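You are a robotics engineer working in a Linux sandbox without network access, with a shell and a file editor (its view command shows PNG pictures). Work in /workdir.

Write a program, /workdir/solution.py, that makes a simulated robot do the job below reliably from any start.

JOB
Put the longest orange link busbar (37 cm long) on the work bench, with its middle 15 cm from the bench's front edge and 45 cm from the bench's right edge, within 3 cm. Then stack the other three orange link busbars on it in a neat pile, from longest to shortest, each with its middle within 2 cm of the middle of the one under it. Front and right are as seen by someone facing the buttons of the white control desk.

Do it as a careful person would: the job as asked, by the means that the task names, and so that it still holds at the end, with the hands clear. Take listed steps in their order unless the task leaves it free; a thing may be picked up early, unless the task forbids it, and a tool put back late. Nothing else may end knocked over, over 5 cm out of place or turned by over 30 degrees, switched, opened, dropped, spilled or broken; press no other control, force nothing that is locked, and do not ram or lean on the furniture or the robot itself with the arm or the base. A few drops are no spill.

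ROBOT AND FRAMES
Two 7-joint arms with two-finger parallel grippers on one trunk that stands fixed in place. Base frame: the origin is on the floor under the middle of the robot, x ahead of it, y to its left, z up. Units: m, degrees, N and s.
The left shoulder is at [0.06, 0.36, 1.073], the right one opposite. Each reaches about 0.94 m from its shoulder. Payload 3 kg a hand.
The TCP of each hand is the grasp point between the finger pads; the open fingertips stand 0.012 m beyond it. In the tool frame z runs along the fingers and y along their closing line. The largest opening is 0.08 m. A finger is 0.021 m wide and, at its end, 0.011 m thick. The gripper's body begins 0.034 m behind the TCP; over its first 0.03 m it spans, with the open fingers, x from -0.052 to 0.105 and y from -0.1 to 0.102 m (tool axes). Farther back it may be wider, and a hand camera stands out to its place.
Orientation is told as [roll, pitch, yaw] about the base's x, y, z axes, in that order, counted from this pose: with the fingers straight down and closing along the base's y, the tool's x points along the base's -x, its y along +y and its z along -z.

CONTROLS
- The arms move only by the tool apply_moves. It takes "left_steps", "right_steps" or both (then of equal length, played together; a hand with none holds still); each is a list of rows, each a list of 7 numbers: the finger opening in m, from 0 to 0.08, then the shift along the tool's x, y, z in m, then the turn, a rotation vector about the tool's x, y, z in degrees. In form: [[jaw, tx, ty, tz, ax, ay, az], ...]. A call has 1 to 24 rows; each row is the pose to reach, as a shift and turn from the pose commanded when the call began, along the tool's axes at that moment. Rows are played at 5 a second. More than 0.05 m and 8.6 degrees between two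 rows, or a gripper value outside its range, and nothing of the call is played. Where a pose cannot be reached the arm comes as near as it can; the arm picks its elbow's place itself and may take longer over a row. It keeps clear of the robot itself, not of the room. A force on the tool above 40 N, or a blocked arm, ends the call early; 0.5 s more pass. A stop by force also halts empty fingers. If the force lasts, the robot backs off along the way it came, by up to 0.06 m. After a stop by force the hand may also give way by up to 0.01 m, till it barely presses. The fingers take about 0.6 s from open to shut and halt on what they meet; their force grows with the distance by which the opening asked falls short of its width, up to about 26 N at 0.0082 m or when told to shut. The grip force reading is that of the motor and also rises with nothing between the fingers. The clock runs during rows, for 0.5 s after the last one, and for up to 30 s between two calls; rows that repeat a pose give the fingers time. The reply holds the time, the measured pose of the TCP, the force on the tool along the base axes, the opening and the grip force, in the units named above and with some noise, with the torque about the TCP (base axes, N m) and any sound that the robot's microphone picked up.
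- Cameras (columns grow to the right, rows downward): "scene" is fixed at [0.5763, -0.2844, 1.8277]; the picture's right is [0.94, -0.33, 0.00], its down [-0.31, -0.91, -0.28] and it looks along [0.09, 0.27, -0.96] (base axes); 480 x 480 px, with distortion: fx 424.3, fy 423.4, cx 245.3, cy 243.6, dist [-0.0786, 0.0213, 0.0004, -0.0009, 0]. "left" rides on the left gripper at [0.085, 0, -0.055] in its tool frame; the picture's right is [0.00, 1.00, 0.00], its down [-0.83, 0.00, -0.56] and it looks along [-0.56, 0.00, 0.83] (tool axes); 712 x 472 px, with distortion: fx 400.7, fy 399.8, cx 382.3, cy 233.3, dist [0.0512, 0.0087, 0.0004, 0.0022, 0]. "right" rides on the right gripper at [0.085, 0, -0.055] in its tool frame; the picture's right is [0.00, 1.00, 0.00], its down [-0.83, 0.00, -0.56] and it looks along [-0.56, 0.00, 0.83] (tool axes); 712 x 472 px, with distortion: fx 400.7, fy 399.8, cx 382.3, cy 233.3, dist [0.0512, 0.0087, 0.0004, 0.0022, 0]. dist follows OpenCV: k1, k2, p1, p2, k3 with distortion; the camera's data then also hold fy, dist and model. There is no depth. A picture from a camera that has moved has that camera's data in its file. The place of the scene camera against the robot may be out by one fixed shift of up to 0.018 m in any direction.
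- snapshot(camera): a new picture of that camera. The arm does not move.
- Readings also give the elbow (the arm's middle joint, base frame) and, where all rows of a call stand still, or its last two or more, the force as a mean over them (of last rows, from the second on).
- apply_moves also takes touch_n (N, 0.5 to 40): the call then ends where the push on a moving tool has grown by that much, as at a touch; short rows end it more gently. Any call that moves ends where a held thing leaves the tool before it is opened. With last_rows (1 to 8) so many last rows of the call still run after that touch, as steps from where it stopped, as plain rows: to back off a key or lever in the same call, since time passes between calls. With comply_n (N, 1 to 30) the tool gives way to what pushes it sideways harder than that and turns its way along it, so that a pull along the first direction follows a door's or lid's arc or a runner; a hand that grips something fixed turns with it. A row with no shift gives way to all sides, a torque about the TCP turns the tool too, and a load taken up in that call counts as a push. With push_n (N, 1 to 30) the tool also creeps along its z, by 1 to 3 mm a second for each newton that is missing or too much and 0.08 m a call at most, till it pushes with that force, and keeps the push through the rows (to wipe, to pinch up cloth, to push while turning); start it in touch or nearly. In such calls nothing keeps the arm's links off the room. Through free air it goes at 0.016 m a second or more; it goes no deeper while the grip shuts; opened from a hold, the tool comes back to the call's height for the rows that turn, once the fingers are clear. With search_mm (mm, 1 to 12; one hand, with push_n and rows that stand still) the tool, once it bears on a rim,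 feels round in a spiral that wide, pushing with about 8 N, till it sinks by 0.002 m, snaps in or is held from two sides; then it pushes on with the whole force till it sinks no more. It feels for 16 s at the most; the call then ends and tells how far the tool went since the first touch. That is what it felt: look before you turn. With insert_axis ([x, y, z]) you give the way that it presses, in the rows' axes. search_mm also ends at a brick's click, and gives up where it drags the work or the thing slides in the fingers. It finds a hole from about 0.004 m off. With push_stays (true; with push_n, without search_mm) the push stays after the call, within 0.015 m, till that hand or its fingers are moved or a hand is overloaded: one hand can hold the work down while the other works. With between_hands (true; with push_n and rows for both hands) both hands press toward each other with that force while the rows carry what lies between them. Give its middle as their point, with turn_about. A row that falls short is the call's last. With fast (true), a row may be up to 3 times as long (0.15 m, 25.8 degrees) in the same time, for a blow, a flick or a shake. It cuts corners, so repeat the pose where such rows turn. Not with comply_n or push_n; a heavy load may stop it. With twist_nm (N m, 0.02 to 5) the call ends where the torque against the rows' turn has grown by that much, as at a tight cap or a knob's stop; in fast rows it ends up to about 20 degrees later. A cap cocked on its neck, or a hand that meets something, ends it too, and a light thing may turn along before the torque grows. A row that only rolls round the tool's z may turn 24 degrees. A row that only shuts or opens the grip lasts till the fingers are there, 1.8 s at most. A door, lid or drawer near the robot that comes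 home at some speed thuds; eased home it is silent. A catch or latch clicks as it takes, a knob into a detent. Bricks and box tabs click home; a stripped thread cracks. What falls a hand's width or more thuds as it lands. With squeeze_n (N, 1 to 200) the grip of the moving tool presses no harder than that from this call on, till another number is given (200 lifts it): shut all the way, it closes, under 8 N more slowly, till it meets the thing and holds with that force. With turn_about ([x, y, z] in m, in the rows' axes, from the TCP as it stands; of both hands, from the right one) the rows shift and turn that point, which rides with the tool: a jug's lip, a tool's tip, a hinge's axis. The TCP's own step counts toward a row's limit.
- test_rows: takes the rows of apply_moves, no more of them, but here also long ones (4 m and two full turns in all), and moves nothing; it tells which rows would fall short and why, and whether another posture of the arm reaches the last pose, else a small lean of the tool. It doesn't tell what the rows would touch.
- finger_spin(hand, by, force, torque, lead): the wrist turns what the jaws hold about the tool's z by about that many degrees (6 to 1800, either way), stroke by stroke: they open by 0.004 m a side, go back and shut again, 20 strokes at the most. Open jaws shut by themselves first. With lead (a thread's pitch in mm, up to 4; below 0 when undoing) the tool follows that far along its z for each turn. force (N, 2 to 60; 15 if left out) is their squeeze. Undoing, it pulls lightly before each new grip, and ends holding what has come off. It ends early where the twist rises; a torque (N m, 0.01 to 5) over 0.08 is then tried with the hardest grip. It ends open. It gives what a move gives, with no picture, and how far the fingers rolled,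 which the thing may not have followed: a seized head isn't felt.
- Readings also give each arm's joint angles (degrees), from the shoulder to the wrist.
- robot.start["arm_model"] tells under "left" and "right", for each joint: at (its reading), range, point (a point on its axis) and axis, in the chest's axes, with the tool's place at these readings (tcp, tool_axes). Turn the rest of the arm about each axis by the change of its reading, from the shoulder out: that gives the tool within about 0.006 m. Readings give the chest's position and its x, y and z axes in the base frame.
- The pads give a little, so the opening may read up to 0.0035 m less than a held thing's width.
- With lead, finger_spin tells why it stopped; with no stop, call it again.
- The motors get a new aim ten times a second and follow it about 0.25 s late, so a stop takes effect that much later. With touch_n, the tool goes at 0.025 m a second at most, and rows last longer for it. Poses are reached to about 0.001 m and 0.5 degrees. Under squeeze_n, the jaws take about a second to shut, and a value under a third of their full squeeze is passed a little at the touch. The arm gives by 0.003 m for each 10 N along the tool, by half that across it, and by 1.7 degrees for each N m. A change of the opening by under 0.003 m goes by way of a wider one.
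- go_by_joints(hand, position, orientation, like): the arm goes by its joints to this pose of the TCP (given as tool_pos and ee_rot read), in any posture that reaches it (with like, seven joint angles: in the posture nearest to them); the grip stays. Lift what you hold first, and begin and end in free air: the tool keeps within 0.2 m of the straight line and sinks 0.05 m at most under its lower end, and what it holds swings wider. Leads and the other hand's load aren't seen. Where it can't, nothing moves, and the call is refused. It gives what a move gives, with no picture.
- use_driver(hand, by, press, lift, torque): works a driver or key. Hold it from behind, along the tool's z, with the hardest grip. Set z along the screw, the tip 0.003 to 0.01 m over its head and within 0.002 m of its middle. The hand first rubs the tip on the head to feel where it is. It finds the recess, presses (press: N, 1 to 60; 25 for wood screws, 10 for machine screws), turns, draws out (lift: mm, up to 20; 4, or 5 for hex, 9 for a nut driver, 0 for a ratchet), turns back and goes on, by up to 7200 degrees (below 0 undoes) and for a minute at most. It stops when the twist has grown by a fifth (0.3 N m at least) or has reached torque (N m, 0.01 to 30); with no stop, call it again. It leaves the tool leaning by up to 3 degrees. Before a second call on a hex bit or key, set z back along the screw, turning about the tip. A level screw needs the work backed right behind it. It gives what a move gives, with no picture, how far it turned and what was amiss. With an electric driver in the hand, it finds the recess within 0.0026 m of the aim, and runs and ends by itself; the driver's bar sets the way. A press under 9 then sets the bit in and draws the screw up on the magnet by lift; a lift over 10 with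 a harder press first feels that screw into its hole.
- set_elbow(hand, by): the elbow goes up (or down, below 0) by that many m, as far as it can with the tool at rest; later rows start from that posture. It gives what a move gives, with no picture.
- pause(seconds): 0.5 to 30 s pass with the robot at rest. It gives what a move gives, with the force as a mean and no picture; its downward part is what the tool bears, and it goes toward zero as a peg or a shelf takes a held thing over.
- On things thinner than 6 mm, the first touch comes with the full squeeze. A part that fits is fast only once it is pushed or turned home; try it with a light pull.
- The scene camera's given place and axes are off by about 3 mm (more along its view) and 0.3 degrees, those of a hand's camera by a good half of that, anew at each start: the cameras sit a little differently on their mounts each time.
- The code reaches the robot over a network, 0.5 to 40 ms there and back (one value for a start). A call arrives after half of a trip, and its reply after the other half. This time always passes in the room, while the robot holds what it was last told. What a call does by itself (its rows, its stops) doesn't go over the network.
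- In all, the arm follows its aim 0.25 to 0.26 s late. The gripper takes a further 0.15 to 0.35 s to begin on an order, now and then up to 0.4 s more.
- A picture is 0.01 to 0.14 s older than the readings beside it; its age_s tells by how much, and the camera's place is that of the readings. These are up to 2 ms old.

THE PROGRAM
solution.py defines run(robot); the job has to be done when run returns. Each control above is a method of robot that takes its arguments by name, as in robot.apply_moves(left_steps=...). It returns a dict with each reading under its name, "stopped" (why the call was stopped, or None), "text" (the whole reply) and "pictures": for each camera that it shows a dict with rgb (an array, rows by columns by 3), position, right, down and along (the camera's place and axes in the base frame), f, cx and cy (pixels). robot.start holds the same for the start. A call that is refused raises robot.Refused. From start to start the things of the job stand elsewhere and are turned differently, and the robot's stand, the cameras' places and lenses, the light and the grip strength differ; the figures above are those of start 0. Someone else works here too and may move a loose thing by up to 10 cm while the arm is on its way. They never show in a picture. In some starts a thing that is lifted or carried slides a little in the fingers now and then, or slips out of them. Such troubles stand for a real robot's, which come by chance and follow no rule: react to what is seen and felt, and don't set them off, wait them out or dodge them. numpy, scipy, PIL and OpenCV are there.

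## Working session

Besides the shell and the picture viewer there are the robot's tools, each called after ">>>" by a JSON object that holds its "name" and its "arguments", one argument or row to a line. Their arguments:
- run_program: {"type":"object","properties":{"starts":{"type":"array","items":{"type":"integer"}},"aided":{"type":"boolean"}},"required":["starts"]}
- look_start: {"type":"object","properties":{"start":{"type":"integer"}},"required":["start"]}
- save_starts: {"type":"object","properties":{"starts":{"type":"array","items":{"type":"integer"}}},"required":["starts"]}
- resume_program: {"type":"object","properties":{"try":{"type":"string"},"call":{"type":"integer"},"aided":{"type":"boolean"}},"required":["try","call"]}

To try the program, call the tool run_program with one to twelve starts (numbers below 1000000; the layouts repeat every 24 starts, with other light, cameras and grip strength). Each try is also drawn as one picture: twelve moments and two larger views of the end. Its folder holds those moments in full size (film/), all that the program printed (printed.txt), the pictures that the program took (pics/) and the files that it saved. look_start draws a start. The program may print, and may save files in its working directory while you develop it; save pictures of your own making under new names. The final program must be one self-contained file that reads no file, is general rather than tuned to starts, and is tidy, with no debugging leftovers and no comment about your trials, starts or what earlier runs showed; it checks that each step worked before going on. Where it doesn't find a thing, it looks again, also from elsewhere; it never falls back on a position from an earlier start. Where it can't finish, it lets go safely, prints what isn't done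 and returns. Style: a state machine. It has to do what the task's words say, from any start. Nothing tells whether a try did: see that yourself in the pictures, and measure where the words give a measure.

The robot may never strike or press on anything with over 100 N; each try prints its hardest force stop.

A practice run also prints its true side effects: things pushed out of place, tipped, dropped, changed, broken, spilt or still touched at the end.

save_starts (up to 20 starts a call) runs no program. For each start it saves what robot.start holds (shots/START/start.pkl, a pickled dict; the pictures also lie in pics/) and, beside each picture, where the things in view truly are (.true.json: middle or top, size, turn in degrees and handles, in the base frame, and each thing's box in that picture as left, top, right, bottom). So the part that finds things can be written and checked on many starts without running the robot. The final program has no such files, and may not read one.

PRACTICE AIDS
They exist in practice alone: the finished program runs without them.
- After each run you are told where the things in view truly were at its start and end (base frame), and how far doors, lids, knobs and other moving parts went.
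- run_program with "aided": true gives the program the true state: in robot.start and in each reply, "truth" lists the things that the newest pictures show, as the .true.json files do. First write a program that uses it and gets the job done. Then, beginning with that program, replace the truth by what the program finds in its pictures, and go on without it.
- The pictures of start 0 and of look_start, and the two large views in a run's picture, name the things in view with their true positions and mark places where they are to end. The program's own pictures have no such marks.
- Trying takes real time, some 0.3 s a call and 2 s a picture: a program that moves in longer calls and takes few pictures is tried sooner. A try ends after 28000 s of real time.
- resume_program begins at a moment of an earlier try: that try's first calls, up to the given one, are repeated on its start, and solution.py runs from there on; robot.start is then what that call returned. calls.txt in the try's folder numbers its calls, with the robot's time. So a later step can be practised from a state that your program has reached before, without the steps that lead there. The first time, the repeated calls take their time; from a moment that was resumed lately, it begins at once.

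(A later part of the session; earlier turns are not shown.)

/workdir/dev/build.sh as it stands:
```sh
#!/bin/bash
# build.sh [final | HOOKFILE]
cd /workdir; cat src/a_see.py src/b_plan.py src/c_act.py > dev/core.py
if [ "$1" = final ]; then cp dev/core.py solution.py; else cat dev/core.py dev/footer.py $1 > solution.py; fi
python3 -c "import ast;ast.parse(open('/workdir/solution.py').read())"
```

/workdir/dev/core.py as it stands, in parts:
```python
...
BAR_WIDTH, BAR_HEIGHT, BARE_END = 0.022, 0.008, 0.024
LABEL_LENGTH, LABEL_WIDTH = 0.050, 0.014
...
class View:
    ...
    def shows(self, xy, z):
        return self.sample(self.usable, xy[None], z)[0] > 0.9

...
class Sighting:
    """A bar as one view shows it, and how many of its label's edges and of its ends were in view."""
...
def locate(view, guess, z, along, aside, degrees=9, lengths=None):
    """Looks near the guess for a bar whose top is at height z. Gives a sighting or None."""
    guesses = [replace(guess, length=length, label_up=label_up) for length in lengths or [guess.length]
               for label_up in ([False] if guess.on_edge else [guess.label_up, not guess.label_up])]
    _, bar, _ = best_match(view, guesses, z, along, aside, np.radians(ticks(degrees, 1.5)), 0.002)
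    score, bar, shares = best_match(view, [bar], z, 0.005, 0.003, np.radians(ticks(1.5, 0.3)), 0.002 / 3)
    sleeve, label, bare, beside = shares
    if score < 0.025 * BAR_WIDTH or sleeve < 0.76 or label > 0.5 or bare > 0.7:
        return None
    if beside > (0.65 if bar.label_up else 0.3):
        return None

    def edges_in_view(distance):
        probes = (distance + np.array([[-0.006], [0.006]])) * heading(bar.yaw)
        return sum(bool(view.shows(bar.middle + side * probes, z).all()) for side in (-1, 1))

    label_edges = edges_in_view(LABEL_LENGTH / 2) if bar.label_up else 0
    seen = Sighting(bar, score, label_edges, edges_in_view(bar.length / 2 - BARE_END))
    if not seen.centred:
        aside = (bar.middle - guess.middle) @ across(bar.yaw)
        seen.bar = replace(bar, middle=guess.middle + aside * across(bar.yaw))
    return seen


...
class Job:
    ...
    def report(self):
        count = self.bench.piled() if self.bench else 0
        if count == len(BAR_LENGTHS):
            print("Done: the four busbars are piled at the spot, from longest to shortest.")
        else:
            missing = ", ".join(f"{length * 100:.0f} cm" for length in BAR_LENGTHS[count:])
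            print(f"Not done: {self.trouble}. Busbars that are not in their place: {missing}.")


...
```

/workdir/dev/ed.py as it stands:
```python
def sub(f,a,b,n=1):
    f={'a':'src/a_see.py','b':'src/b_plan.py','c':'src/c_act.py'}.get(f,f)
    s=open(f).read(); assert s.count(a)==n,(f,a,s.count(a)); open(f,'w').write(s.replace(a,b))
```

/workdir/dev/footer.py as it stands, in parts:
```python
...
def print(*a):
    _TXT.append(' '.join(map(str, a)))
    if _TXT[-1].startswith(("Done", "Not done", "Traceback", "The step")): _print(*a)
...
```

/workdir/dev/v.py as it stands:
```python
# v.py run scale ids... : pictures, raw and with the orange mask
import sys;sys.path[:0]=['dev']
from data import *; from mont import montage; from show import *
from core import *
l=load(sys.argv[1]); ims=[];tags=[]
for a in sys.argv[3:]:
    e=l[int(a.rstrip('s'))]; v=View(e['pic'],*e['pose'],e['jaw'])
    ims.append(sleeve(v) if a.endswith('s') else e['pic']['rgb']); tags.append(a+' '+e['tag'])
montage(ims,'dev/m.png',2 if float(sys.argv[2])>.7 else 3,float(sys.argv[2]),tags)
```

```bash
cd /workdir && grep -v "^       [0-9]" runs/022_start23/log.txt | grep -n -B12 -A3 "other way up" | cut -c1-260 | head -70
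```

```text
97-      snap 25 right [(0.368, [0.707, -0.22, 0.864], -90.0, 0), (0.328, [0.638, -0.239, 0.864], -90.0, 0), (0.288, [0.63, 0.15, 0.864], -90.0, 0), (0.248, [0.756, 0.2, 0.864], 86.0, 0)]
98-[208.2] release -> WITHDRAW cpu 0.2
99-   BARS 0.288:(0.6282,0.1507,89.9,L0,DOWN) 0.248:(0.7542,0.2006,85.4,L0,DOWN) 0.368:(0.7072,-0.2179,89.8,L0) 0.328:(0.6379,-0.2369,90.4,L0,DOWN) piled 1
100-[210.3] withdraw -> SURVEY cpu 0.0
101-      snap 26 right [(0.368, [0.707, -0.22, 0.864], -90.0, 0), (0.328, [0.638, -0.239, 0.864], -90.0, 0), (0.288, [0.63, 0.15, 0.864], -90.0, 0), (0.248, [0.756, 0.2, 0.864], 86.0, 0)]
102-      snap 27 left [(0.368, [0.707, -0.22, 0.864], -90.0, 0), (0.328, [0.638, -0.239, 0.864], -90.0, 0), (0.288, [0.63, 0.15, 0.864], -90.0, 0), (0.248, [0.756, 0.2, 0.864], 86.0, 0)]
103-[213.8] survey -> PLAN cpu 1.6
104-   BARS 0.288:(0.6282,0.1507,89.9,L0,DOWN) 0.248:(0.7542,0.2006,85.4,L0,DOWN) 0.368:(0.7072,-0.2179,89.8,L0) 0.328:(0.6379,-0.2369,90.4,L0,DOWN) piled 1
105-[213.8] plan -> APPROACH cpu 0.0
106-   MOVE right -0.136 0.04  TURN 0.328:(0.6379,-0.2369,90.4,L0,DOWN) -> => 0.328:(0.6379,-0.2369,90.4,L0,DOWN)
107-      snap 28 right [(0.368, [0.707, -0.22, 0.864], -90.0, 0), (0.328, [0.638, -0.239, 0.864], -90.0, 0), (0.288, [0.63, 0.15, 0.864], -90.0, 0), (0.248, [0.756, 0.2, 0.864], 86.0, 0)]
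108-      snap 29 right [(0.368, [0.707, -0.22, 0.864], -90.0, 0), (0.328, [0.638, -0.239, 0.864], -90.0, 0), (0.288, [0.63, 0.15, 0.864], -90.0, 0), (0.248, [0.756, 0.2, 0.864], 86.0, 0)]
109:No grip: the bar lies the other way up.
110-[220.3] approach -> WITHDRAW cpu 0.6
111-   AT 0.328:(0.6393,-0.2382,90.1,L0,DOWN)
112-[222.3] withdraw -> SURVEY cpu 0.0
113-      snap 30 right [(0.368, [0.707, -0.22, 0.864], -90.0, 0), (0.328, [0.638, -0.239, 0.864], -90.0, 0), (0.288, [0.63, 0.15, 0.864], -90.0, 0), (0.248, [0.756, 0.2, 0.864], 86.0, 0)]
114-      snap 31 left [(0.368, [0.707, -0.22, 0.864], -90.0, 0), (0.328, [0.638, -0.239, 0.864], -90.0, 0), (0.288, [0.63, 0.15, 0.864], -90.0, 0), (0.248, [0.756, 0.2, 0.864], 86.0, 0)]
115-[225.7] survey -> PLAN cpu 2.7
116-   BARS 0.288:(0.6282,0.1507,89.9,L0,DOWN) 0.248:(0.7542,0.2006,85.4,L0,DOWN) 0.368:(0.7072,-0.2179,89.8,L0) 0.328:(0.6386,-0.2402,90.4,L0) piled 1
117-[225.7] plan -> APPROACH cpu 0.0
118-   MOVE right 0.0 0.04   0.328:(0.6386,-0.2402,90.4,L0) -> 0.328:(0.6472,-0.2177,89.8,L1) => 0.328:(0.7072,-0.2179,89.8,L1)
119-      snap 32 right [(0.368, [0.707, -0.22, 0.864], -90.0, 0), (0.328, [0.638, -0.239, 0.864], -90.0, 0), (0.288, [0.63, 0.15, 0.864], -90.0, 0), (0.248, [0.756, 0.2, 0.864], 86.0, 0)]
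120:No grip: the bar lies the other way up.
121-[231.8] approach -> WITHDRAW cpu 0.5
122-   AT 0.328:(0.6386,-0.2402,90.4,L0)
123-[231.8] withdraw -> SURVEY cpu 0.0
124-      snap 33 right [(0.368, [0.707, -0.22, 0.864], -90.0, 0), (0.328, [0.638, -0.239, 0.864], -90.0, 0), (0.288, [0.63, 0.15, 0.864], -90.0, 0), (0.248, [0.756, 0.2, 0.864], 86.0, 0)]
125-      snap 34 left [(0.368, [0.707, -0.22, 0.864], -90.0, 0), (0.328, [0.638, -0.239, 0.864], -90.0, 0), (0.288, [0.63, 0.15, 0.864], -90.0, 0), (0.248, [0.756, 0.2, 0.864], 86.0, 0)]
126-[235.6] survey -> PLAN cpu 2.2
127-   BARS 0.288:(0.6282,0.1507,89.9,L0,DOWN) 0.248:(0.7542,0.2006,85.4,L0,DOWN) 0.368:(0.7072,-0.2179,89.8,L0) 0.328:(0.6386,-0.2382,90.1,L0,DOWN) piled 1
128-[235.6] plan -> APPROACH cpu 0.0
129-   MOVE right -0.136 0.04  TURN 0.328:(0.6386,-0.2382,90.1,L0,DOWN) -> => 0.328:(0.6386,-0.2382,90.1,L0,DOWN)
130-      snap 35 right [(0.368, [0.707, -0.22, 0.864], -90.0, 0), (0.328, [0.638, -0.239, 0.864], -90.0, 0), (0.288, [0.63, 0.15, 0.864], -90.0, 0), (0.248, [0.756, 0.2, 0.864], 86.0, 0)]
131-      snap 36 right [(0.368, [0.707, -0.22, 0.864], -90.0, 0), (0.328, [0.638, -0.239, 0.864], -90.0, 0), (0.288, [0.63, 0.15, 0.864], -90.0, 0), (0.248, [0.756, 0.2, 0.864], 86.0, 0)]
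132:No grip: the bar lies the other way up.
133-[242.7] approach -> WITHDRAW cpu 0.6
134-   AT 0.328:(0.6393,-0.2382,90.1,L0,DOWN)
135-[244.8] withdraw -> SURVEY cpu 0.0
--
144-   AT 0.328:(0.6386,-0.2402,90.4,L0)
145-[262.7] drag -> WITHDRAW cpu 0.0
146-[264.6] withdraw -> SURVEY cpu 0.0
147-      snap 40 right [(0.368, [0.707, -0.22, 0.864], -90.0, 0), (0.328, [0.619, -0.238, 0.864], -90.0, 0), (0.288, [0.63, 0.15, 0.864], -90.0, 0), (0.248, [0.756, 0.2, 0.864], 86.0, 0)]
148-   TRUTH moved 0.328 ([0.638, -0.239, 0.864], -90.0, 0) -> ([0.619, -0.238, 0.864], -90.0, 0) snap 40
149-      snap 41 left [(0.368, [0.707, -0.22, 0.864], -90.0, 0), (0.328, [0.619, -0.238, 0.864], -90.0, 0), (0.288, [0.63, 0.15, 0.864], -90.0, 0), (0.248, [0.756, 0.2, 0.864], 86.0, 0)]
150-[267.1] survey -> PLAN cpu 2.5
151-   BARS 0.288:(0.6282,0.1507,89.9,L0,DOWN) 0.248:(0.7542,0.2006,85.4,L0,DOWN) 0.368:(0.7072,-0.2179,89.8,L0) 0.328:(0.6194,-0.2407,90.3,L0,DOWN) piled 1
152-[267.1] plan -> APPROACH cpu 0.0
153-   MOVE right -0.136 0.04  TURN 0.328:(0.6194,-0.2407,90.3,L0,DOWN) -> => 0.328:(0.6194,-0.2407,90.3,L0,DOWN)
154-      snap 42 right [(0.368, [0.707, -0.22, 0.864], -90.0, 0), (0.328, [0.619, -0.238, 0.864], -90.0, 0), (0.288, [0.63, 0.15, 0.864], -90.0, 0), (0.248, [0.756, 0.2, 0.864], 86.0, 0)]
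155-      snap 43 right [(0.368, [0.707, -0.22, 0.864], -90.0, 0), (0.328, [0.619, -0.238, 0.864], -90.0, 0), (0.288, [0.63, 0.15, 0.864], -90.0, 0), (0.248, [0.756, 0.2, 0.864], 86.0, 0)]
156:No grip: the bar lies the other way up.
157-[274.7] approach -> WITHDRAW cpu 0.6
158-   AT 0.328:(0.6207,-0.2360,90.3,L0,DOWN)
159-[276.7] withdraw -> SURVEY cpu 0.0
160-      snap 44 right [(0.368, [0.707, -0.22, 0.864], -90.0, 0), (0.328, [0.619, -0.238, 0.864], -90.0, 0), (0.288, [0.63, 0.15, 0.864], -90.0, 0), (0.248, [0.756, 0.2, 0.864], 86.0, 0)]
161-      snap 45 left [(0.368, [0.707, -0.22, 0.864], -90.0, 0), (0.328, [0.619, -0.238, 0.864], -90.0, 0), (0.288, [0.63, 0.15, 0.864], -90.0, 0), (0.248, [0.756, 0.2, 0.864], 86.0, 0)]
162-[280.0] survey -> PLAN cpu 2.0
163-   BARS 0.288:(0.6282,0.1507,89.9,L0,DOWN) 0.248:(0.7542,0.2006,85.4,L0,DOWN) 0.368:(0.7072,-0.2179,89.8,L0) 0.328:(0.6193,-0.2387,90.6,L0) piled 1
164-[280.0] plan -> APPROACH cpu 0.0
165-   MOVE right 0.0 0.04   0.328:(0.6193,-0.2387,90.6,L0) -> 0.328:(0.6472,-0.2177,89.8,L1) => 0.328:(0.7072,-0.2179,89.8,L1)
166-      snap 46 right [(0.368, [0.707, -0.22, 0.864], -90.0, 0), (0.328, [0.619, -0.238, 0.864], -90.0, 0), (0.288, [0.63, 0.15, 0.864], -90.0, 0), (0.248, [0.756, 0.2, 0.864], 86.0, 0)]
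167:No grip: the bar lies the other way up.
168-[285.4] approach -> WITHDRAW cpu 0.3
169-   AT 0.328:(0.6193,-0.2387,90.6,L0)
170-[285.4] withdraw -> SURVEY cpu 0.0
171-      snap 47 right [(0.368, [0.707, -0.22, 0.864], -90.0, 0), (0.328, [0.619, -0.238, 0.864], -90.0, 0), (0.288, [0.63, 0.15, 0.864], -90.0, 0), (0.248, [0.756, 0.2, 0.864], 86.0, 0)]
172-      snap 48 left [(0.368, [0.707, -0.22, 0.864], -90.0, 0), (0.328, [0.619, -0.238, 0.864], -90.0, 0), (0.288, [0.63, 0.15, 0.864], -90.0, 0), (0.248, [0.756, 0.2, 0.864], 86.0, 0)]
173-[289.0] survey -> PLAN cpu 2.2
```

```bash
cd /workdir && python3 dev/v.py 022_start23 0.6 28 29 29s
```

```text
(no output)
```

View /workdir/dev/m.png

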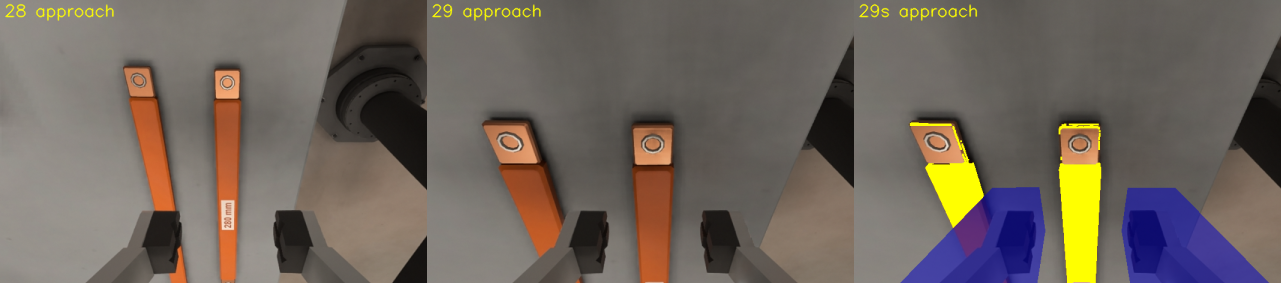

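```bash
cd /workdir && cat dev/ed.py && python3 - <<'E'
import sys; sys.path.insert(0,'dev')
from ed import sub
sub('a', '''    label_edges = edges_in_view(LABEL_LENGTH / 2) if bar.label_up else 0
    seen = Sighting(bar, score, label_edges, edges_in_view(bar.length / 2 - BARE_END))
''', '''    if not (bar.on_edge or view.shows(bar.middle[None], z)[0]):
        bar = replace(bar, label_up=guess.label_up)
    label_edges = edges_in_view(LABEL_LENGTH / 2) if bar.label_up else 0
    seen = Sighting(bar, score, label_edges, edges_in_view(bar.length / 2 - BARE_END))
''')
sub('c', '''            print("Done: the four busbars are piled at the spot, from longest to shortest.")
''', '''            print("Done: the four busbars are piled at the spot, from longest to shortest.")
            for bar in self.bench.bars.values():
                if not bar.label_up:
                    print(f"The {bar.length * 100:.0f} cm busbar fell over and could not be turned label up again.")
''')
E
awk 'length>120 {print FILENAME": "FNR": "length}' src/*.py; ls dev
```

```text
def sub(f,a,b,n=1):
    f={'a':'src/a_see.py','b':'src/b_plan.py','c':'src/c_act.py'}.get(f,f)
    s=open(f).read(); assert s.count(a)==n,(f,a,s.count(a)); open(f,'w').write(s.replace(a,b))
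benches.pkl
build.sh
core.py
data.py
ed.py
ev.sh
footer.py
geo.py
h.png
h_drop.py
h_shove.py
h_turn.py
m.png
mc.py
mc.sh
mcv.py
mk_benches.py
mont.py
p.py
p.sh
q.sh
s2.py
scenes0.png
scenes1.png
show.py
sol_013.py
src_018
survey.py
t1.py
t10.py
t11.py
t2.py
t3.py
t4.py
t5.py
t6.py
t7.py
t8.py
t9.py
turns.sh
v.py
```

```bash
cd /workdir && dev/build.sh final && python3 -c "import solution" && python3 -m pyflakes solution.py 2>&1 | head; cp solution.py dev/sol_023.py
```

```text
python3.13: No module named pyflakes
```

>>> {"name": "run_program", "arguments": {
  "starts": [24,25,26,27,28,29,30,31,32,33,34,35]
}}

```text
start 24: the program ran to its end; ended at 261 s after 154 calls; force stops 0; side effects: none; picture: runs/023_start24/film.png
truly, at the start (base frame, m): link busbar middle [0.655, -0.248, 0.864], turned -90.0 degrees; bench front strip top [0.745, 0.59, 0.86], turned -90.0 degrees; link busbar middle [0.837, -0.149, 0.864], turned -47.0 degrees; link busbar middle [0.68, 0.2, 0.864], turned -90.0 degrees; link busbar middle [0.792, 0.216, 0.864], turned 90.0 degrees; main switch middle [0.915, 0.266, 0.927], turned to 90.0 degrees (shut 0.0, open 90.0); mode switch middle [0.915, 0.331, 0.927], turned to 0.0 degrees (shut 0.0, open 90.0); vacuum switch middle [0.915, 0.396, 0.927], turned to 0.0 degrees (shut 0.0, open 90.0); knurled nut middle [0.96, 0.075, 0.901], turned -90.0 degrees
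truly, at the end (base frame, m): link busbar middle [0.756, -0.162, 0.864], turned -90.0 degrees; bench front strip top [0.745, 0.59, 0.86], turned -90.0 degrees; link busbar middle [0.756, -0.161, 0.872], turned -89.0 degrees; link busbar middle [0.757, -0.161, 0.88], turned -89.0 degrees; link busbar middle [0.758, -0.161, 0.888], turned 91.0 degrees
truly, parts that move: main switch turns from 0 (shut) to 90 (open) degrees: 90 at the start, 90 to 90 on the way, 90 at the end; mode switch turns from 0 (shut) to 90 (open) degrees: 0 at the start, 0 to 0 on the way, 0 at the end; vacuum switch turns from 0 (shut) to 90 (open) degrees: 0 at the start, 0 to 0 on the way, 0 at the end; scanner button slides from 0 (shut) to 3 (open) mm: -0 at the start, -0 to -0 on the way, -0 at the end; degreaser bottle trigger turns from 0 (shut) to 20 (open) degrees: -0 at the start, -0 to -0 on the way, -0 at the end; swing across button slides from 0 (shut) to 4 (open) mm: -0 at the start, -0 to -0 on the way, -0 at the end; emergency stop button slides from 0 (shut) to 8 (open) mm: 0 at the start, 0 to 0 on the way, 0 at the end; reset button slides from 0 (shut) to 4 (open) mm: -0 at the start, -0 to -0 on the way, -0 at the end
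Done: the four busbars are piled at the spot, from longest to shortest.

start 25: the program ran to its end; ended at 239 s after 145 calls; force stops 0; side effects: none; picture: runs/023_start25/film.png
truly, at the start (base frame, m): link busbar middle [0.536, -0.114, 0.864], turned -90.0 degrees; bench front strip top [0.645, 0.64, 0.86], turned -90.0 degrees; link busbar middle [0.71, -0.073, 0.864], turned 121.0 degrees; link busbar middle [0.58, 0.25, 0.864], turned -90.0 degrees; link busbar middle [0.647, 0.31, 0.864], turned 86.0 degrees; main switch middle [0.815, 0.316, 0.927], turned to 90.0 degrees (shut 0.0, open 90.0); mode switch middle [0.815, 0.381, 0.927], turned to 0.0 degrees (shut 0.0, open 90.0); vacuum switch middle [0.815, 0.446, 0.927], turned to 0.0 degrees (shut 0.0, open 90.0); swing across button middle [0.815, 0.505, 0.923], slid to -0.0 (shut 0.0, open 0.004); lower button middle [0.815, 0.56, 0.923], slid to -0.0 (shut 0.0, open 0.004); reset button middle [0.897, 0.45, 0.923], slid to -0.0 (shut 0.0, open 0.004); swing square button middle [0.885, 0.505, 0.923], slid to -0.0 (shut 0.0, open 0.004); emergency stop button middle [0.938, 0.321, 0.944], slid to 0.0 (shut 0.0, open 0.008); knurled nut middle [0.86, 0.125, 0.901], turned -90.0 degrees
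truly, at the end (base frame, m): link busbar middle [0.659, -0.109, 0.864], turned -90.0 degrees; bench front strip top [0.645, 0.64, 0.86], turned -90.0 degrees; link busbar middle [0.659, -0.109, 0.872], turned 90.0 degrees; link busbar middle [0.657, -0.109, 0.88], turned -90.0 degrees; link busbar middle [0.657, -0.109, 0.888], turned 91.0 degrees
truly, parts that move: main switch turns from 0 (shut) to 90 (open) degrees: 90 at the start, 90 to 90 on the way, 90 at the end; mode switch turns from 0 (shut) to 90 (open) degrees: 0 at the start, 0 to 0 on the way, 0 at the end; vacuum switch turns from 0 (shut) to 90 (open) degrees: 0 at the start, 0 to 0 on the way, 0 at the end; swing across button slides from 0 (shut) to 4 (open) mm: -0 at the start, -0 to -0 on the way, -0 at the end; lower button slides from 0 (shut) to 4 (open) mm: -0 at the start, -0 to -0 on the way, -0 at the end; reset button slides from 0 (shut) to 4 (open) mm: -0 at the start, -0 to -0 on the way, -0 at the end; swing square button slides from 0 (shut) to 4 (open) mm: -0 at the start, -0 to -0 on the way, -0 at the end; emergency stop button slides from 0 (shut) to 8 (open) mm: 0 at the start, 0 to 0 on the way, 0 at the end
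The bar slipped out of the fingers.
Done: the four busbars are piled at the spot, from longest to shortest.

start 26: the program ran to its end; ended at 234 s after 140 calls; force stops 0; side effects: none; picture: runs/023_start26/film.png
truly, at the start (base frame, m): link busbar middle [0.591, -0.226, 0.864], turned -90.0 degrees; link busbar middle [0.767, -0.166, 0.864], turned 96.0 degrees; link busbar middle [0.632, 0.232, 0.864], turned 92.0 degrees; link busbar middle [0.73, 0.25, 0.864], turned -90.0 degrees; main switch middle [0.865, 0.316, 0.927], turned to 90.0 degrees (shut 0.0, open 90.0); mode switch middle [0.865, 0.381, 0.927], turned to 0.0 degrees (shut 0.0, open 90.0); knurled nut middle [0.91, 0.125, 0.901], turned -90.0 degrees; vacuum switch middle [0.865, 0.446, 0.927], turned to 0.0 degrees (shut 0.0, open 90.0)
truly, at the end (base frame, m): link busbar middle [0.708, -0.116, 0.864], turned -90.0 degrees; bench front strip top [0.695, 0.64, 0.86], turned -90.0 degrees; link busbar middle [0.709, -0.116, 0.872], turned 90.0 degrees; link busbar middle [0.709, -0.116, 0.88], turned 90.0 degrees; link busbar middle [0.71, -0.115, 0.888], turned -89.0 degrees
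truly, parts that move: main switch turns from 0 (shut) to 90 (open) degrees: 90 at the start, 90 to 90 on the way, 90 at the end; mode switch turns from 0 (shut) to 90 (open) degrees: 0 at the start, 0 to 0 on the way, 0 at the end; vacuum switch turns from 0 (shut) to 90 (open) degrees: 0 at the start, 0 to 0 on the way, 0 at the end; scanner button slides from 0 (shut) to 3 (open) mm: -0 at the start, -0 to -0 on the way, -0 at the end; degreaser bottle trigger turns from 0 (shut) to 20 (open) degrees: -0 at the start, -0 to -0 on the way, -0 at the end; swing across button slides from 0 (shut) to 4 (open) mm: -0 at the start, -0 to -0 on the way, -0 at the end; emergency stop button slides from 0 (shut) to 8 (open) mm: 0 at the start, 0 to 0 on the way, 0 at the end; reset button slides from 0 (shut) to 4 (open) mm: -0 at the start, -0 to -0 on the way, -0 at the end
No grip: the bar is not where it was seen before.
Done: the four busbars are piled at the spot, from longest to shortest.

start 27: the program ran to its end; ended at 300 s after 177 calls; force stops 0; side effects: none; picture: runs/023_start27/film.png
truly, at the start (base frame, m): link busbar middle [0.589, -0.175, 0.864], turned -90.0 degrees; link busbar middle [0.75, -0.104, 0.864], turned 86.0 degrees; link busbar middle [0.63, 0.2, 0.864], turned -90.0 degrees; link busbar middle [0.692, 0.207, 0.864], turned -98.0 degrees; main switch middle [0.865, 0.266, 0.927], turned to 90.0 degrees (shut 0.0, open 90.0); mode switch middle [0.865, 0.331, 0.927], turned to 0.0 degrees (shut 0.0, open 90.0); knurled nut middle [0.91, 0.075, 0.901], turned -90.0 degrees; vacuum switch middle [0.865, 0.396, 0.927], turned to 0.0 degrees (shut 0.0, open 90.0)
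truly, at the end (base frame, m): link busbar middle [0.709, -0.163, 0.864], turned -90.0 degrees; bench front strip top [0.695, 0.59, 0.86], turned -90.0 degrees; link busbar middle [0.709, -0.156, 0.872], turned 90.0 degrees; link busbar middle [0.71, -0.161, 0.88], turned -90.0 degrees; link busbar middle [0.71, -0.159, 0.888], turned -90.0 degrees
truly, parts that move: main switch turns from 0 (shut) to 90 (open) degrees: 90 at the start, 90 to 90 on the way, 90 at the end; mode switch turns from 0 (shut) to 90 (open) degrees: 0 at the start, 0 to 0 on the way, 0 at the end; vacuum switch turns from 0 (shut) to 90 (open) degrees: 0 at the start, 0 to 0 on the way, 0 at the end; scanner button slides from 0 (shut) to 3 (open) mm: -0 at the start, -0 to -0 on the way, -0 at the end; emergency stop button slides from 0 (shut) to 8 (open) mm: 0 at the start, 0 to 0 on the way, 0 at the end; swing across button slides from 0 (shut) to 4 (open) mm: -0 at the start, -0 to -0 on the way, -0 at the end; reset button slides from 0 (shut) to 4 (open) mm: -0 at the start, -0 to -0 on the way, -0 at the end; speed switch turns from 0 (shut) to 90 (open) degrees: 0 at the start, 0 to 0 on the way, 0 at the end
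No grip: the bar is not where it was seen before.
The bar slipped out of the fingers.
The bar slipped out of the fingers.
The bar slipped out of the fingers.
The bar slipped out of the fingers.
The bar slipped out of the fingers.
Done: the four busbars are piled at the spot, from longest to shortest.

start 28: the program ran to its end; ended at 345 s after 207 calls; force stops 0; side effects: none; picture: runs/023_start28/film.png
truly, at the start (base frame, m): link busbar middle [0.59, -0.188, 0.864], turned -90.0 degrees; link busbar middle [0.785, -0.085, 0.864], turned -121.0 degrees; link busbar middle [0.63, 0.25, 0.864], turned -90.0 degrees; link busbar middle [0.73, 0.25, 0.864], turned -90.0 degrees; main switch middle [0.865, 0.316, 0.927], turned to 90.0 degrees (shut 0.0, open 90.0); mode switch middle [0.865, 0.381, 0.927], turned to 0.0 degrees (shut 0.0, open 90.0); vacuum switch middle [0.865, 0.446, 0.927], turned to 0.0 degrees (shut 0.0, open 90.0); lower button middle [0.865, 0.56, 0.923], slid to -0.0 (shut 0.0, open 0.004); reset button middle [0.947, 0.45, 0.923], slid to -0.0 (shut 0.0, open 0.004); knurled nut middle [0.91, 0.125, 0.901], turned -90.0 degrees; emergency stop button middle [0.988, 0.321, 0.944], slid to 0.0 (shut 0.0, open 0.008); swing square button middle [0.935, 0.505, 0.923], slid to -0.0 (shut 0.0, open 0.004); speed switch middle [1.0, 0.394, 0.927], turned to 0.0 degrees (shut 0.0, open 90.0); jog right button middle [0.898, 0.614, 0.923], slid to -0.0 (shut 0.0, open 0.004)
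truly, at the end (base frame, m): link busbar middle [0.707, -0.112, 0.864], turned -90.0 degrees; bench front strip top [0.695, 0.64, 0.86], turned -90.0 degrees; link busbar middle [0.707, -0.113, 0.872], turned -90.0 degrees; link busbar middle [0.707, -0.113, 0.88], turned -90.0 degrees; link busbar middle [0.706, -0.114, 0.888], turned -90.0 degrees
truly, parts that move: main switch turns from 0 (shut) to 90 (open) degrees: 90 at the start, 90 to 90 on the way, 90 at the end; mode switch turns from 0 (shut) to 90 (open) degrees: 0 at the start, 0 to 0 on the way, 0 at the end; vacuum switch turns from 0 (shut) to 90 (open) degrees: 0 at the start, 0 to 0 on the way, 0 at the end; lower button slides from 0 (shut) to 4 (open) mm: -0 at the start, -0 to -0 on the way, -0 at the end; reset button slides from 0 (shut) to 4 (open) mm: -0 at the start, -0 to -0 on the way, -0 at the end; emergency stop button slides from 0 (shut) to 8 (open) mm: 0 at the start, 0 to 0 on the way, 0 at the end; swing square button slides from 0 (shut) to 4 (open) mm: -0 at the start, -0 to -0 on the way, -0 at the end; speed switch turns from 0 (shut) to 90 (open) degrees: 0 at the start, 0 to 0 on the way, 0 at the end
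No grip: the bar is not where it was seen before.
The bar slipped out of the fingers.
Done: the four busbars are piled at the spot, from longest to shortest.

start 29: the program ran to its end; ended at 255 s after 154 calls; force stops 0; side effects: none; picture: runs/023_start29/film.png
truly, at the start (base frame, m): link busbar middle [0.589, -0.155, 0.864], turned -90.0 degrees; link busbar middle [0.788, -0.149, 0.864], turned 143.0 degrees; link busbar middle [0.623, 0.233, 0.864], turned -61.0 degrees; link busbar middle [0.73, 0.2, 0.864], turned -90.0 degrees; main switch middle [0.865, 0.266, 0.927], turned to 90.0 degrees (shut 0.0, open 90.0); mode switch middle [0.865, 0.331, 0.927], turned to 0.0 degrees (shut 0.0, open 90.0); vacuum switch middle [0.865, 0.396, 0.927], turned to 0.0 degrees (shut 0.0, open 90.0)
truly, at the end (base frame, m): link busbar middle [0.708, -0.163, 0.864], turned -90.0 degrees; bench front strip top [0.695, 0.59, 0.86], turned -90.0 degrees; link busbar middle [0.709, -0.163, 0.872], turned 90.0 degrees; link busbar middle [0.708, -0.162, 0.88], turned -90.0 degrees; link busbar middle [0.707, -0.162, 0.888], turned -90.0 degrees
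truly, parts that move: main switch turns from 0 (shut) to 90 (open) degrees: 90 at the start, 90 to 90 on the way, 90 at the end; mode switch turns from 0 (shut) to 90 (open) degrees: 0 at the start, 0 to 0 on the way, 0 at the end; vacuum switch turns from 0 (shut) to 90 (open) degrees: 0 at the start, 0 to 0 on the way, 0 at the end; scanner button slides from 0 (shut) to 3 (open) mm: -0 at the start, -0 to -0 on the way, -0 at the end; degreaser bottle trigger turns from 0 (shut) to 20 (open) degrees: -0 at the start, -0 to -0 on the way, -0 at the end; swing across button slides from 0 (shut) to 4 (open) mm: -0 at the start, -0 to -0 on the way, -0 at the end; emergency stop button slides from 0 (shut) to 8 (open) mm: 0 at the start, 0 to 0 on the way, 0 at the end; reset button slides from 0 (shut) to 4 (open) mm: -0 at the start, -0 to -0 on the way, -0 at the end
Done: the four busbars are piled at the spot, from longest to shortest.

start 30: the program ran to its end; ended at 183 s after 111 calls; force stops 0; side effects: none; picture: runs/023_start30/film.png
truly, at the start (base frame, m): link busbar middle [0.542, -0.247, 0.864], turned -90.0 degrees; link busbar middle [0.746, -0.185, 0.864], turned -87.0 degrees; link busbar middle [0.58, 0.2, 0.864], turned -90.0 degrees; link busbar middle [0.673, 0.263, 0.864], turned -103.0 degrees; main switch middle [0.815, 0.266, 0.927], turned to 90.0 degrees (shut 0.0, open 90.0); mode switch middle [0.815, 0.331, 0.927], turned to 0.0 degrees (shut 0.0, open 90.0); vacuum switch middle [0.815, 0.396, 0.927], turned to 0.0 degrees (shut 0.0, open 90.0); knurled nut middle [0.86, 0.075, 0.901], turned -90.0 degrees; swing across button middle [0.815, 0.455, 0.923], slid to -0.0 (shut 0.0, open 0.004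)
truly, at the end (base frame, m): link busbar middle [0.661, -0.167, 0.864], turned -90.0 degrees; bench front strip top [0.645, 0.59, 0.86], turned -90.0 degrees; link busbar middle [0.66, -0.168, 0.872], turned -90.0 degrees; link busbar middle [0.661, -0.167, 0.88], turned -90.0 degrees; link busbar middle [0.662, -0.166, 0.888], turned -90.0 degrees
truly, parts that move: main switch turns from 0 (shut) to 90 (open) degrees: 90 at the start, 90 to 90 on the way, 90 at the end; mode switch turns from 0 (shut) to 90 (open) degrees: 0 at the start, 0 to 0 on the way, 0 at the end; vacuum switch turns from 0 (shut) to 90 (open) degrees: 0 at the start, 0 to 0 on the way, 0 at the end; swing across button slides from 0 (shut) to 4 (open) mm: -0 at the start, -0 to -0 on the way, -0 at the end; degreaser bottle trigger turns from 0 (shut) to 20 (open) degrees: -0 at the start, -0 to -0 on the way, -0 at the end; scanner button slides from 0 (shut) to 3 (open) mm: -0 at the start, -0 to -0 on the way, -0 at the end; emergency stop button slides from 0 (shut) to 8 (open) mm: 0 at the start, 0 to 0 on the way, 0 at the end; reset button slides from 0 (shut) to 4 (open) mm: -0 at the start, -0 to -0 on the way, -0 at the end
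Done: the four busbars are piled at the spot, from longest to shortest.

start 31: the program ran to its end; ended at 154 s after 67 calls; force stops 0; side effects: none; picture: runs/023_start31/film.png
truly, at the start (base frame, m): link busbar middle [0.65, -0.2, 0.864], turned -90.0 degrees; bench front strip top [0.745, 0.59, 0.86], turned -90.0 degrees; link busbar middle [0.86, -0.163, 0.864], turned 155.0 degrees; link busbar middle [0.68, 0.2, 0.864], turned -90.0 degrees; link busbar middle [0.78, 0.2, 0.864], turned -90.0 degrees; main switch middle [0.915, 0.266, 0.927], turned to 90.0 degrees (shut 0.0, open 90.0); mode switch middle [0.915, 0.331, 0.927], turned to 0.0 degrees (shut 0.0, open 90.0)
truly, at the end (base frame, m): link busbar middle [0.757, -0.156, 0.864], turned -90.0 degrees; bench front strip top [0.745, 0.59, 0.86], turned -90.0 degrees; link busbar middle [0.959, -0.16, 0.864], turned 155.0 degrees; link busbar middle [0.68, 0.2, 0.864], turned -90.0 degrees; link busbar middle [0.78, 0.2, 0.864], turned -90.0 degrees
truly, parts that move: main switch turns from 0 (shut) to 90 (open) degrees: 90 at the start, 90 to 90 on the way, 90 at the end; mode switch turns from 0 (shut) to 90 (open) degrees: 0 at the start, 0 to 0 on the way, 0 at the end; scanner button slides from 0 (shut) to 3 (open) mm: -0 at the start, -0 to -0 on the way, -0 at the end; vacuum switch turns from 0 (shut) to 90 (open) degrees: 0 at the start, 0 to 0 on the way, 0 at the end; swing across button slides from 0 (shut) to 4 (open) mm: -0 at the start, -0 to -0 on the way, -0 at the end; lower button slides from 0 (shut) to 4 (open) mm: -0 at the start, -0 to -0 on the way, -0 at the end; swing square button slides from 0 (shut) to 4 (open) mm: -0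 at the start, -0 to -0 on the way, -0 at the end; reset button slides from 0 (shut) to 4 (open) mm: -0 at the start, -0 to -0 on the way, -0 at the end
Not done: no safe way to move the next bar was found. Busbars that are not in their place: 33 cm, 29 cm, 25 cm.

start 32: the program ran to its end; ended at 187 s after 113 calls; force stops 0; side effects: none; picture: runs/023_start32/film.png
truly, at the start (base frame, m): link busbar middle [0.544, -0.063, 0.864], turned -90.0 degrees; link busbar middle [0.74, -0.2, 0.864], turned -90.0 degrees; link busbar middle [0.58, 0.2, 0.864], turned -90.0 degrees; link busbar middle [0.685, 0.187, 0.864], turned -91.0 degrees; main switch middle [0.815, 0.266, 0.927], turned to 90.0 degrees (shut 0.0, open 90.0); mode switch middle [0.815, 0.331, 0.927], turned to 0.0 degrees (shut 0.0, open 90.0); vacuum switch middle [0.815, 0.396, 0.927], turned to 0.0 degrees (shut 0.0, open 90.0); swing across button middle [0.815, 0.455, 0.923], slid to -0.0 (shut 0.0, open 0.004); emergency stop button middle [0.938, 0.271, 0.944], slid to 0.0 (shut 0.0, open 0.008); knurled nut middle [0.86, 0.075, 0.901], turned -90.0 degrees; reset button middle [0.897, 0.4, 0.923], slid to -0.0 (shut 0.0, open 0.004); lower button middle [0.815, 0.51, 0.923], slid to -0.0 (shut 0.0, open 0.004); speed switch middle [0.95, 0.344, 0.927], turned to 0.0 degrees (shut 0.0, open 90.0); swing square button middle [0.885, 0.455, 0.923], slid to -0.0 (shut 0.0, open 0.004); cordless nutrunner middle [1.03, 0.14, 0.986], turned -90.0 degrees; raise button middle [0.885, 0.51, 0.923], slid to -0.0 (shut 0.0, open 0.004)
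truly, at the end (base frame, m): link busbar middle [0.658, -0.164, 0.864], turned -90.0 degrees; bench front strip top [0.645, 0.59, 0.86], turned -90.0 degrees; link busbar middle [0.657, -0.164, 0.872], turned -90.0 degrees; link busbar middle [0.657, -0.165, 0.88], turned -90.0 degrees; link busbar middle [0.657, -0.164, 0.888], turned -90.0 degrees
truly, parts that move: main switch turns from 0 (shut) to 90 (open) degrees: 90 at the start, 90 to 90 on the way, 90 at the end; mode switch turns from 0 (shut) to 90 (open) degrees: 0 at the start, 0 to 0 on the way, 0 at the end; vacuum switch turns from 0 (shut) to 90 (open) degrees: 0 at the start, 0 to 0 on the way, 0 at the end; swing across button slides from 0 (shut) to 4 (open) mm: -0 at the start, -0 to -0 on the way, -0 at the end; emergency stop button slides from 0 (shut) to 8 (open) mm: 0 at the start, 0 to 0 on the way, 0 at the end; reset button slides from 0 (shut) to 4 (open) mm: -0 at the start, -0 to -0 on the way, -0 at the end; lower button slides from 0 (shut) to 4 (open) mm: -0 at the start, -0 to -0 on the way, -0 at the end; speed switch turns from 0 (shut) to 90 (open) degrees: 0 at the start, 0 to 0 on the way, 0 at the end
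Done: the four busbars are piled at the spot, from longest to shortest.

start 33: the program ran to its end; ended at 192 s after 112 calls; force stops 0; side effects: none; picture: runs/023_start33/film.png
truly, at the start (base frame, m): link busbar middle [0.598, -0.221, 0.864], turned -90.0 degrees; bench front strip top [0.695, 0.59, 0.86], turned -90.0 degrees; link busbar middle [0.787, -0.076, 0.864], turned -86.0 degrees; link busbar middle [0.63, 0.2, 0.864], turned -90.0 degrees; link busbar middle [0.737, 0.216, 0.864], turned 56.0 degrees; main switch middle [0.865, 0.266, 0.927], turned to 90.0 degrees (shut 0.0, open 90.0); mode switch middle [0.865, 0.331, 0.927], turned to 0.0 degrees (shut 0.0, open 90.0); vacuum switch middle [0.865, 0.396, 0.927], turned to 0.0 degrees (shut 0.0, open 90.0); swing across button middle [0.865, 0.455, 0.923], slid to -0.0 (shut 0.0, open 0.004); knurled nut middle [0.91, 0.075, 0.901], turned -90.0 degrees; emergency stop button middle [0.988, 0.271, 0.944], slid to 0.0 (shut 0.0, open 0.008); reset button middle [0.947, 0.4, 0.923], slid to -0.0 (shut 0.0, open 0.004); lower button middle [0.865, 0.51, 0.923], slid to -0.0 (shut 0.0, open 0.004); speed switch middle [1.0, 0.344, 0.927], turned to 0.0 degrees (shut 0.0, open 90.0); used cap bin middle [0.915, -0.37, 0.882], turned -90.0 degrees; used port cap middle [0.935, -0.332, 0.875], turned -90.0 degrees
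truly, at the end (base frame, m): link busbar middle [0.706, -0.161, 0.864], turned -90.0 degrees; bench front strip top [0.695, 0.59, 0.86], turned -90.0 degrees; link busbar middle [0.706, -0.161, 0.872], turned -89.0 degrees; link busbar middle [0.706, -0.158, 0.88], turned -89.0 degrees; link busbar middle [0.706, -0.159, 0.888], turned 92.0 degrees
truly, parts that move: main switch turns from 0 (shut) to 90 (open) degrees: 90 at the start, 90 to 90 on the way, 90 at the end; mode switch turns from 0 (shut) to 90 (open) degrees: 0 at the start, 0 to 0 on the way, 0 at the end; vacuum switch turns from 0 (shut) to 90 (open) degrees: 0 at the start, 0 to 0 on the way, 0 at the end; swing across button slides from 0 (shut) to 4 (open) mm: -0 at the start, -0 to -0 on the way, -0 at the end; emergency stop button slides from 0 (shut) to 8 (open) mm: 0 at the start, 0 to 0 on the way, 0 at the end; reset button slides from 0 (shut) to 4 (open) mm: -0 at the start, -0 to -0 on the way, -0 at the end; lower button slides from 0 (shut) to 4 (open) mm: -0 at the start, -0 to -0 on the way, -0 at the end; speed switch turns from 0 (shut) to 90 (open) degrees: 0 at the start, 0 to 0 on the way, 0 at the end
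Done: the four busbars are piled at the spot, from longest to shortest.

start 34: the program ran to its end; ended at 218 s after 132 calls; force stops 0; side effects: none; picture: runs/023_start34/film.png
truly, at the start (base frame, m): link busbar middle [0.613, -0.158, 0.864], turned -90.0 degrees; link busbar middle [0.797, -0.235, 0.864], turned -91.0 degrees; link busbar middle [0.63, 0.2, 0.864], turned -90.0 degrees; link busbar middle [0.717, 0.226, 0.864], turned -109.0 degrees; used cap bin middle [0.915, -0.37, 0.882], turned -90.0 degrees; degreaser bottle trigger middle [0.915, -0.557, 1.04], turned to -0.0 degrees (shut 0.0, open 20.0); main switch middle [0.865, 0.266, 0.927], turned to 90.0 degrees (shut 0.0, open 90.0); used port cap middle [0.935, -0.332, 0.875], turned -90.0 degrees; mode switch middle [0.865, 0.331, 0.927], turned to 0.0 degrees (shut 0.0, open 90.0); degreaser bottle middle [0.93, -0.53, 0.972], turned 60.0 degrees; used port cap middle [0.961, -0.366, 0.875], turned -90.0 degrees; vacuum switch middle [0.865, 0.396, 0.927], turned to 0.0 degrees (shut 0.0, open 90.0); used port cap middle [0.973, -0.335, 0.875], turned -90.0 degrees; used port cap middle [0.975, -0.403, 0.875], turned -90.0 degrees
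truly, at the end (base frame, m): link busbar middle [0.704, -0.162, 0.864], turned -90.0 degrees; bench front strip top [0.695, 0.59, 0.86], turned -90.0 degrees; link busbar middle [0.705, -0.163, 0.872], turned -89.0 degrees; link busbar middle [0.705, -0.163, 0.88], turned -89.0 degrees; link busbar middle [0.705, -0.163, 0.888], turned -89.0 degrees
truly, parts that move: degreaser bottle trigger turns from 0 (shut) to 20 (open) degrees: -0 at the start, -0 to -0 on the way, -0 at the end; main switch turns from 0 (shut) to 90 (open) degrees: 90 at the start, 90 to 90 on the way, 90 at the end; mode switch turns from 0 (shut) to 90 (open) degrees: 0 at the start, 0 to 0 on the way, 0 at the end; vacuum switch turns from 0 (shut) to 90 (open) degrees: 0 at the start, 0 to 0 on the way, 0 at the end; scanner button slides from 0 (shut) to 3 (open) mm: -0 at the start, -0 to -0 on the way, -0 at the end; swing across button slides from 0 (shut) to 4 (open) mm: -0 at the start, -0 to -0 on the way, -0 at the end; emergency stop button slides from 0 (shut) to 8 (open) mm: 0 at the start, 0 to 0 on the way, 0 at the end; reset button slides from 0 (shut) to 4 (open) mm: -0 at the start, -0 to -0 on the way, -0 at the end
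Done: the four busbars are piled at the spot, from longest to shortest.

start 35: the program ran to its end; ended at 261 s after 158 calls; force stops 0; side effects: none; picture: runs/023_start35/film.png
truly, at the start (base frame, m): link busbar middle [0.648, -0.235, 0.864], turned -90.0 degrees; bench front strip top [0.745, 0.59, 0.86], turned -90.0 degrees; link busbar middle [0.848, -0.15, 0.864], turned 54.0 degrees; link busbar middle [0.68, 0.2, 0.864], turned -90.0 degrees; link busbar middle [0.788, 0.258, 0.864], turned -96.0 degrees; main switch middle [0.915, 0.266, 0.927], turned to 90.0 degrees (shut 0.0, open 90.0); mode switch middle [0.915, 0.331, 0.927], turned to 0.0 degrees (shut 0.0, open 90.0); vacuum switch middle [0.915, 0.396, 0.927], turned to 0.0 degrees (shut 0.0, open 90.0); used cap bin middle [0.965, -0.37, 0.882], turned -90.0 degrees; used port cap middle [0.985, -0.332, 0.875], turned -90.0 degrees; swing across button middle [0.915, 0.455, 0.923], slid to -0.0 (shut 0.0, open 0.004); used port cap middle [1.011, -0.366, 0.875], turned -90.0 degrees; used port cap middle [1.023, -0.335, 0.875], turned -90.0 degrees; lower button middle [0.915, 0.51, 0.923], slid to -0.0 (shut 0.0, open 0.004); knurled nut middle [0.96, 0.075, 0.901], turned -90.0 degrees
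truly, at the end (base frame, m): link busbar middle [0.758, -0.169, 0.864], turned -90.0 degrees; bench front strip top [0.745, 0.59, 0.86], turned -90.0 degrees; link busbar middle [0.758, -0.168, 0.872], turned 90.0 degrees; link busbar middle [0.757, -0.168, 0.88], turned -90.0 degrees; link busbar middle [0.758, -0.168, 0.888], turned -90.0 degrees
truly, parts that move: main switch turns from 0 (shut) to 90 (open) degrees: 90 at the start, 90 to 90 on the way, 90 at the end; mode switch turns from 0 (shut) to 90 (open) degrees: 0 at the start, 0 to 0 on the way, 0 at the end; vacuum switch turns from 0 (shut) to 90 (open) degrees: 0 at the start, 0 to 0 on the way, 0 at the end; swing across button slides from 0 (shut) to 4 (open) mm: -0 at the start, -0 to -0 on the way, -0 at the end; lower button slides from 0 (shut) to 4 (open) mm: -0 at the start, -0 to -0 on the way, -0 at the end; scanner button slides from 0 (shut) to 3 (open) mm: -0 at the start, -0 to -0 on the way, -0 at the end; degreaser bottle trigger turns from 0 (shut) to 20 (open) degrees: -0 at the start, -0 to -0 on the way, -0 at the end; emergency stop button slides from 0 (shut) to 8 (open) mm: 0 at the start, 0 to 0 on the way, 0 at the end
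No grip: the bar is not where it was seen before.
Done: the four busbars are piled at the spot, from longest to shortest.
```

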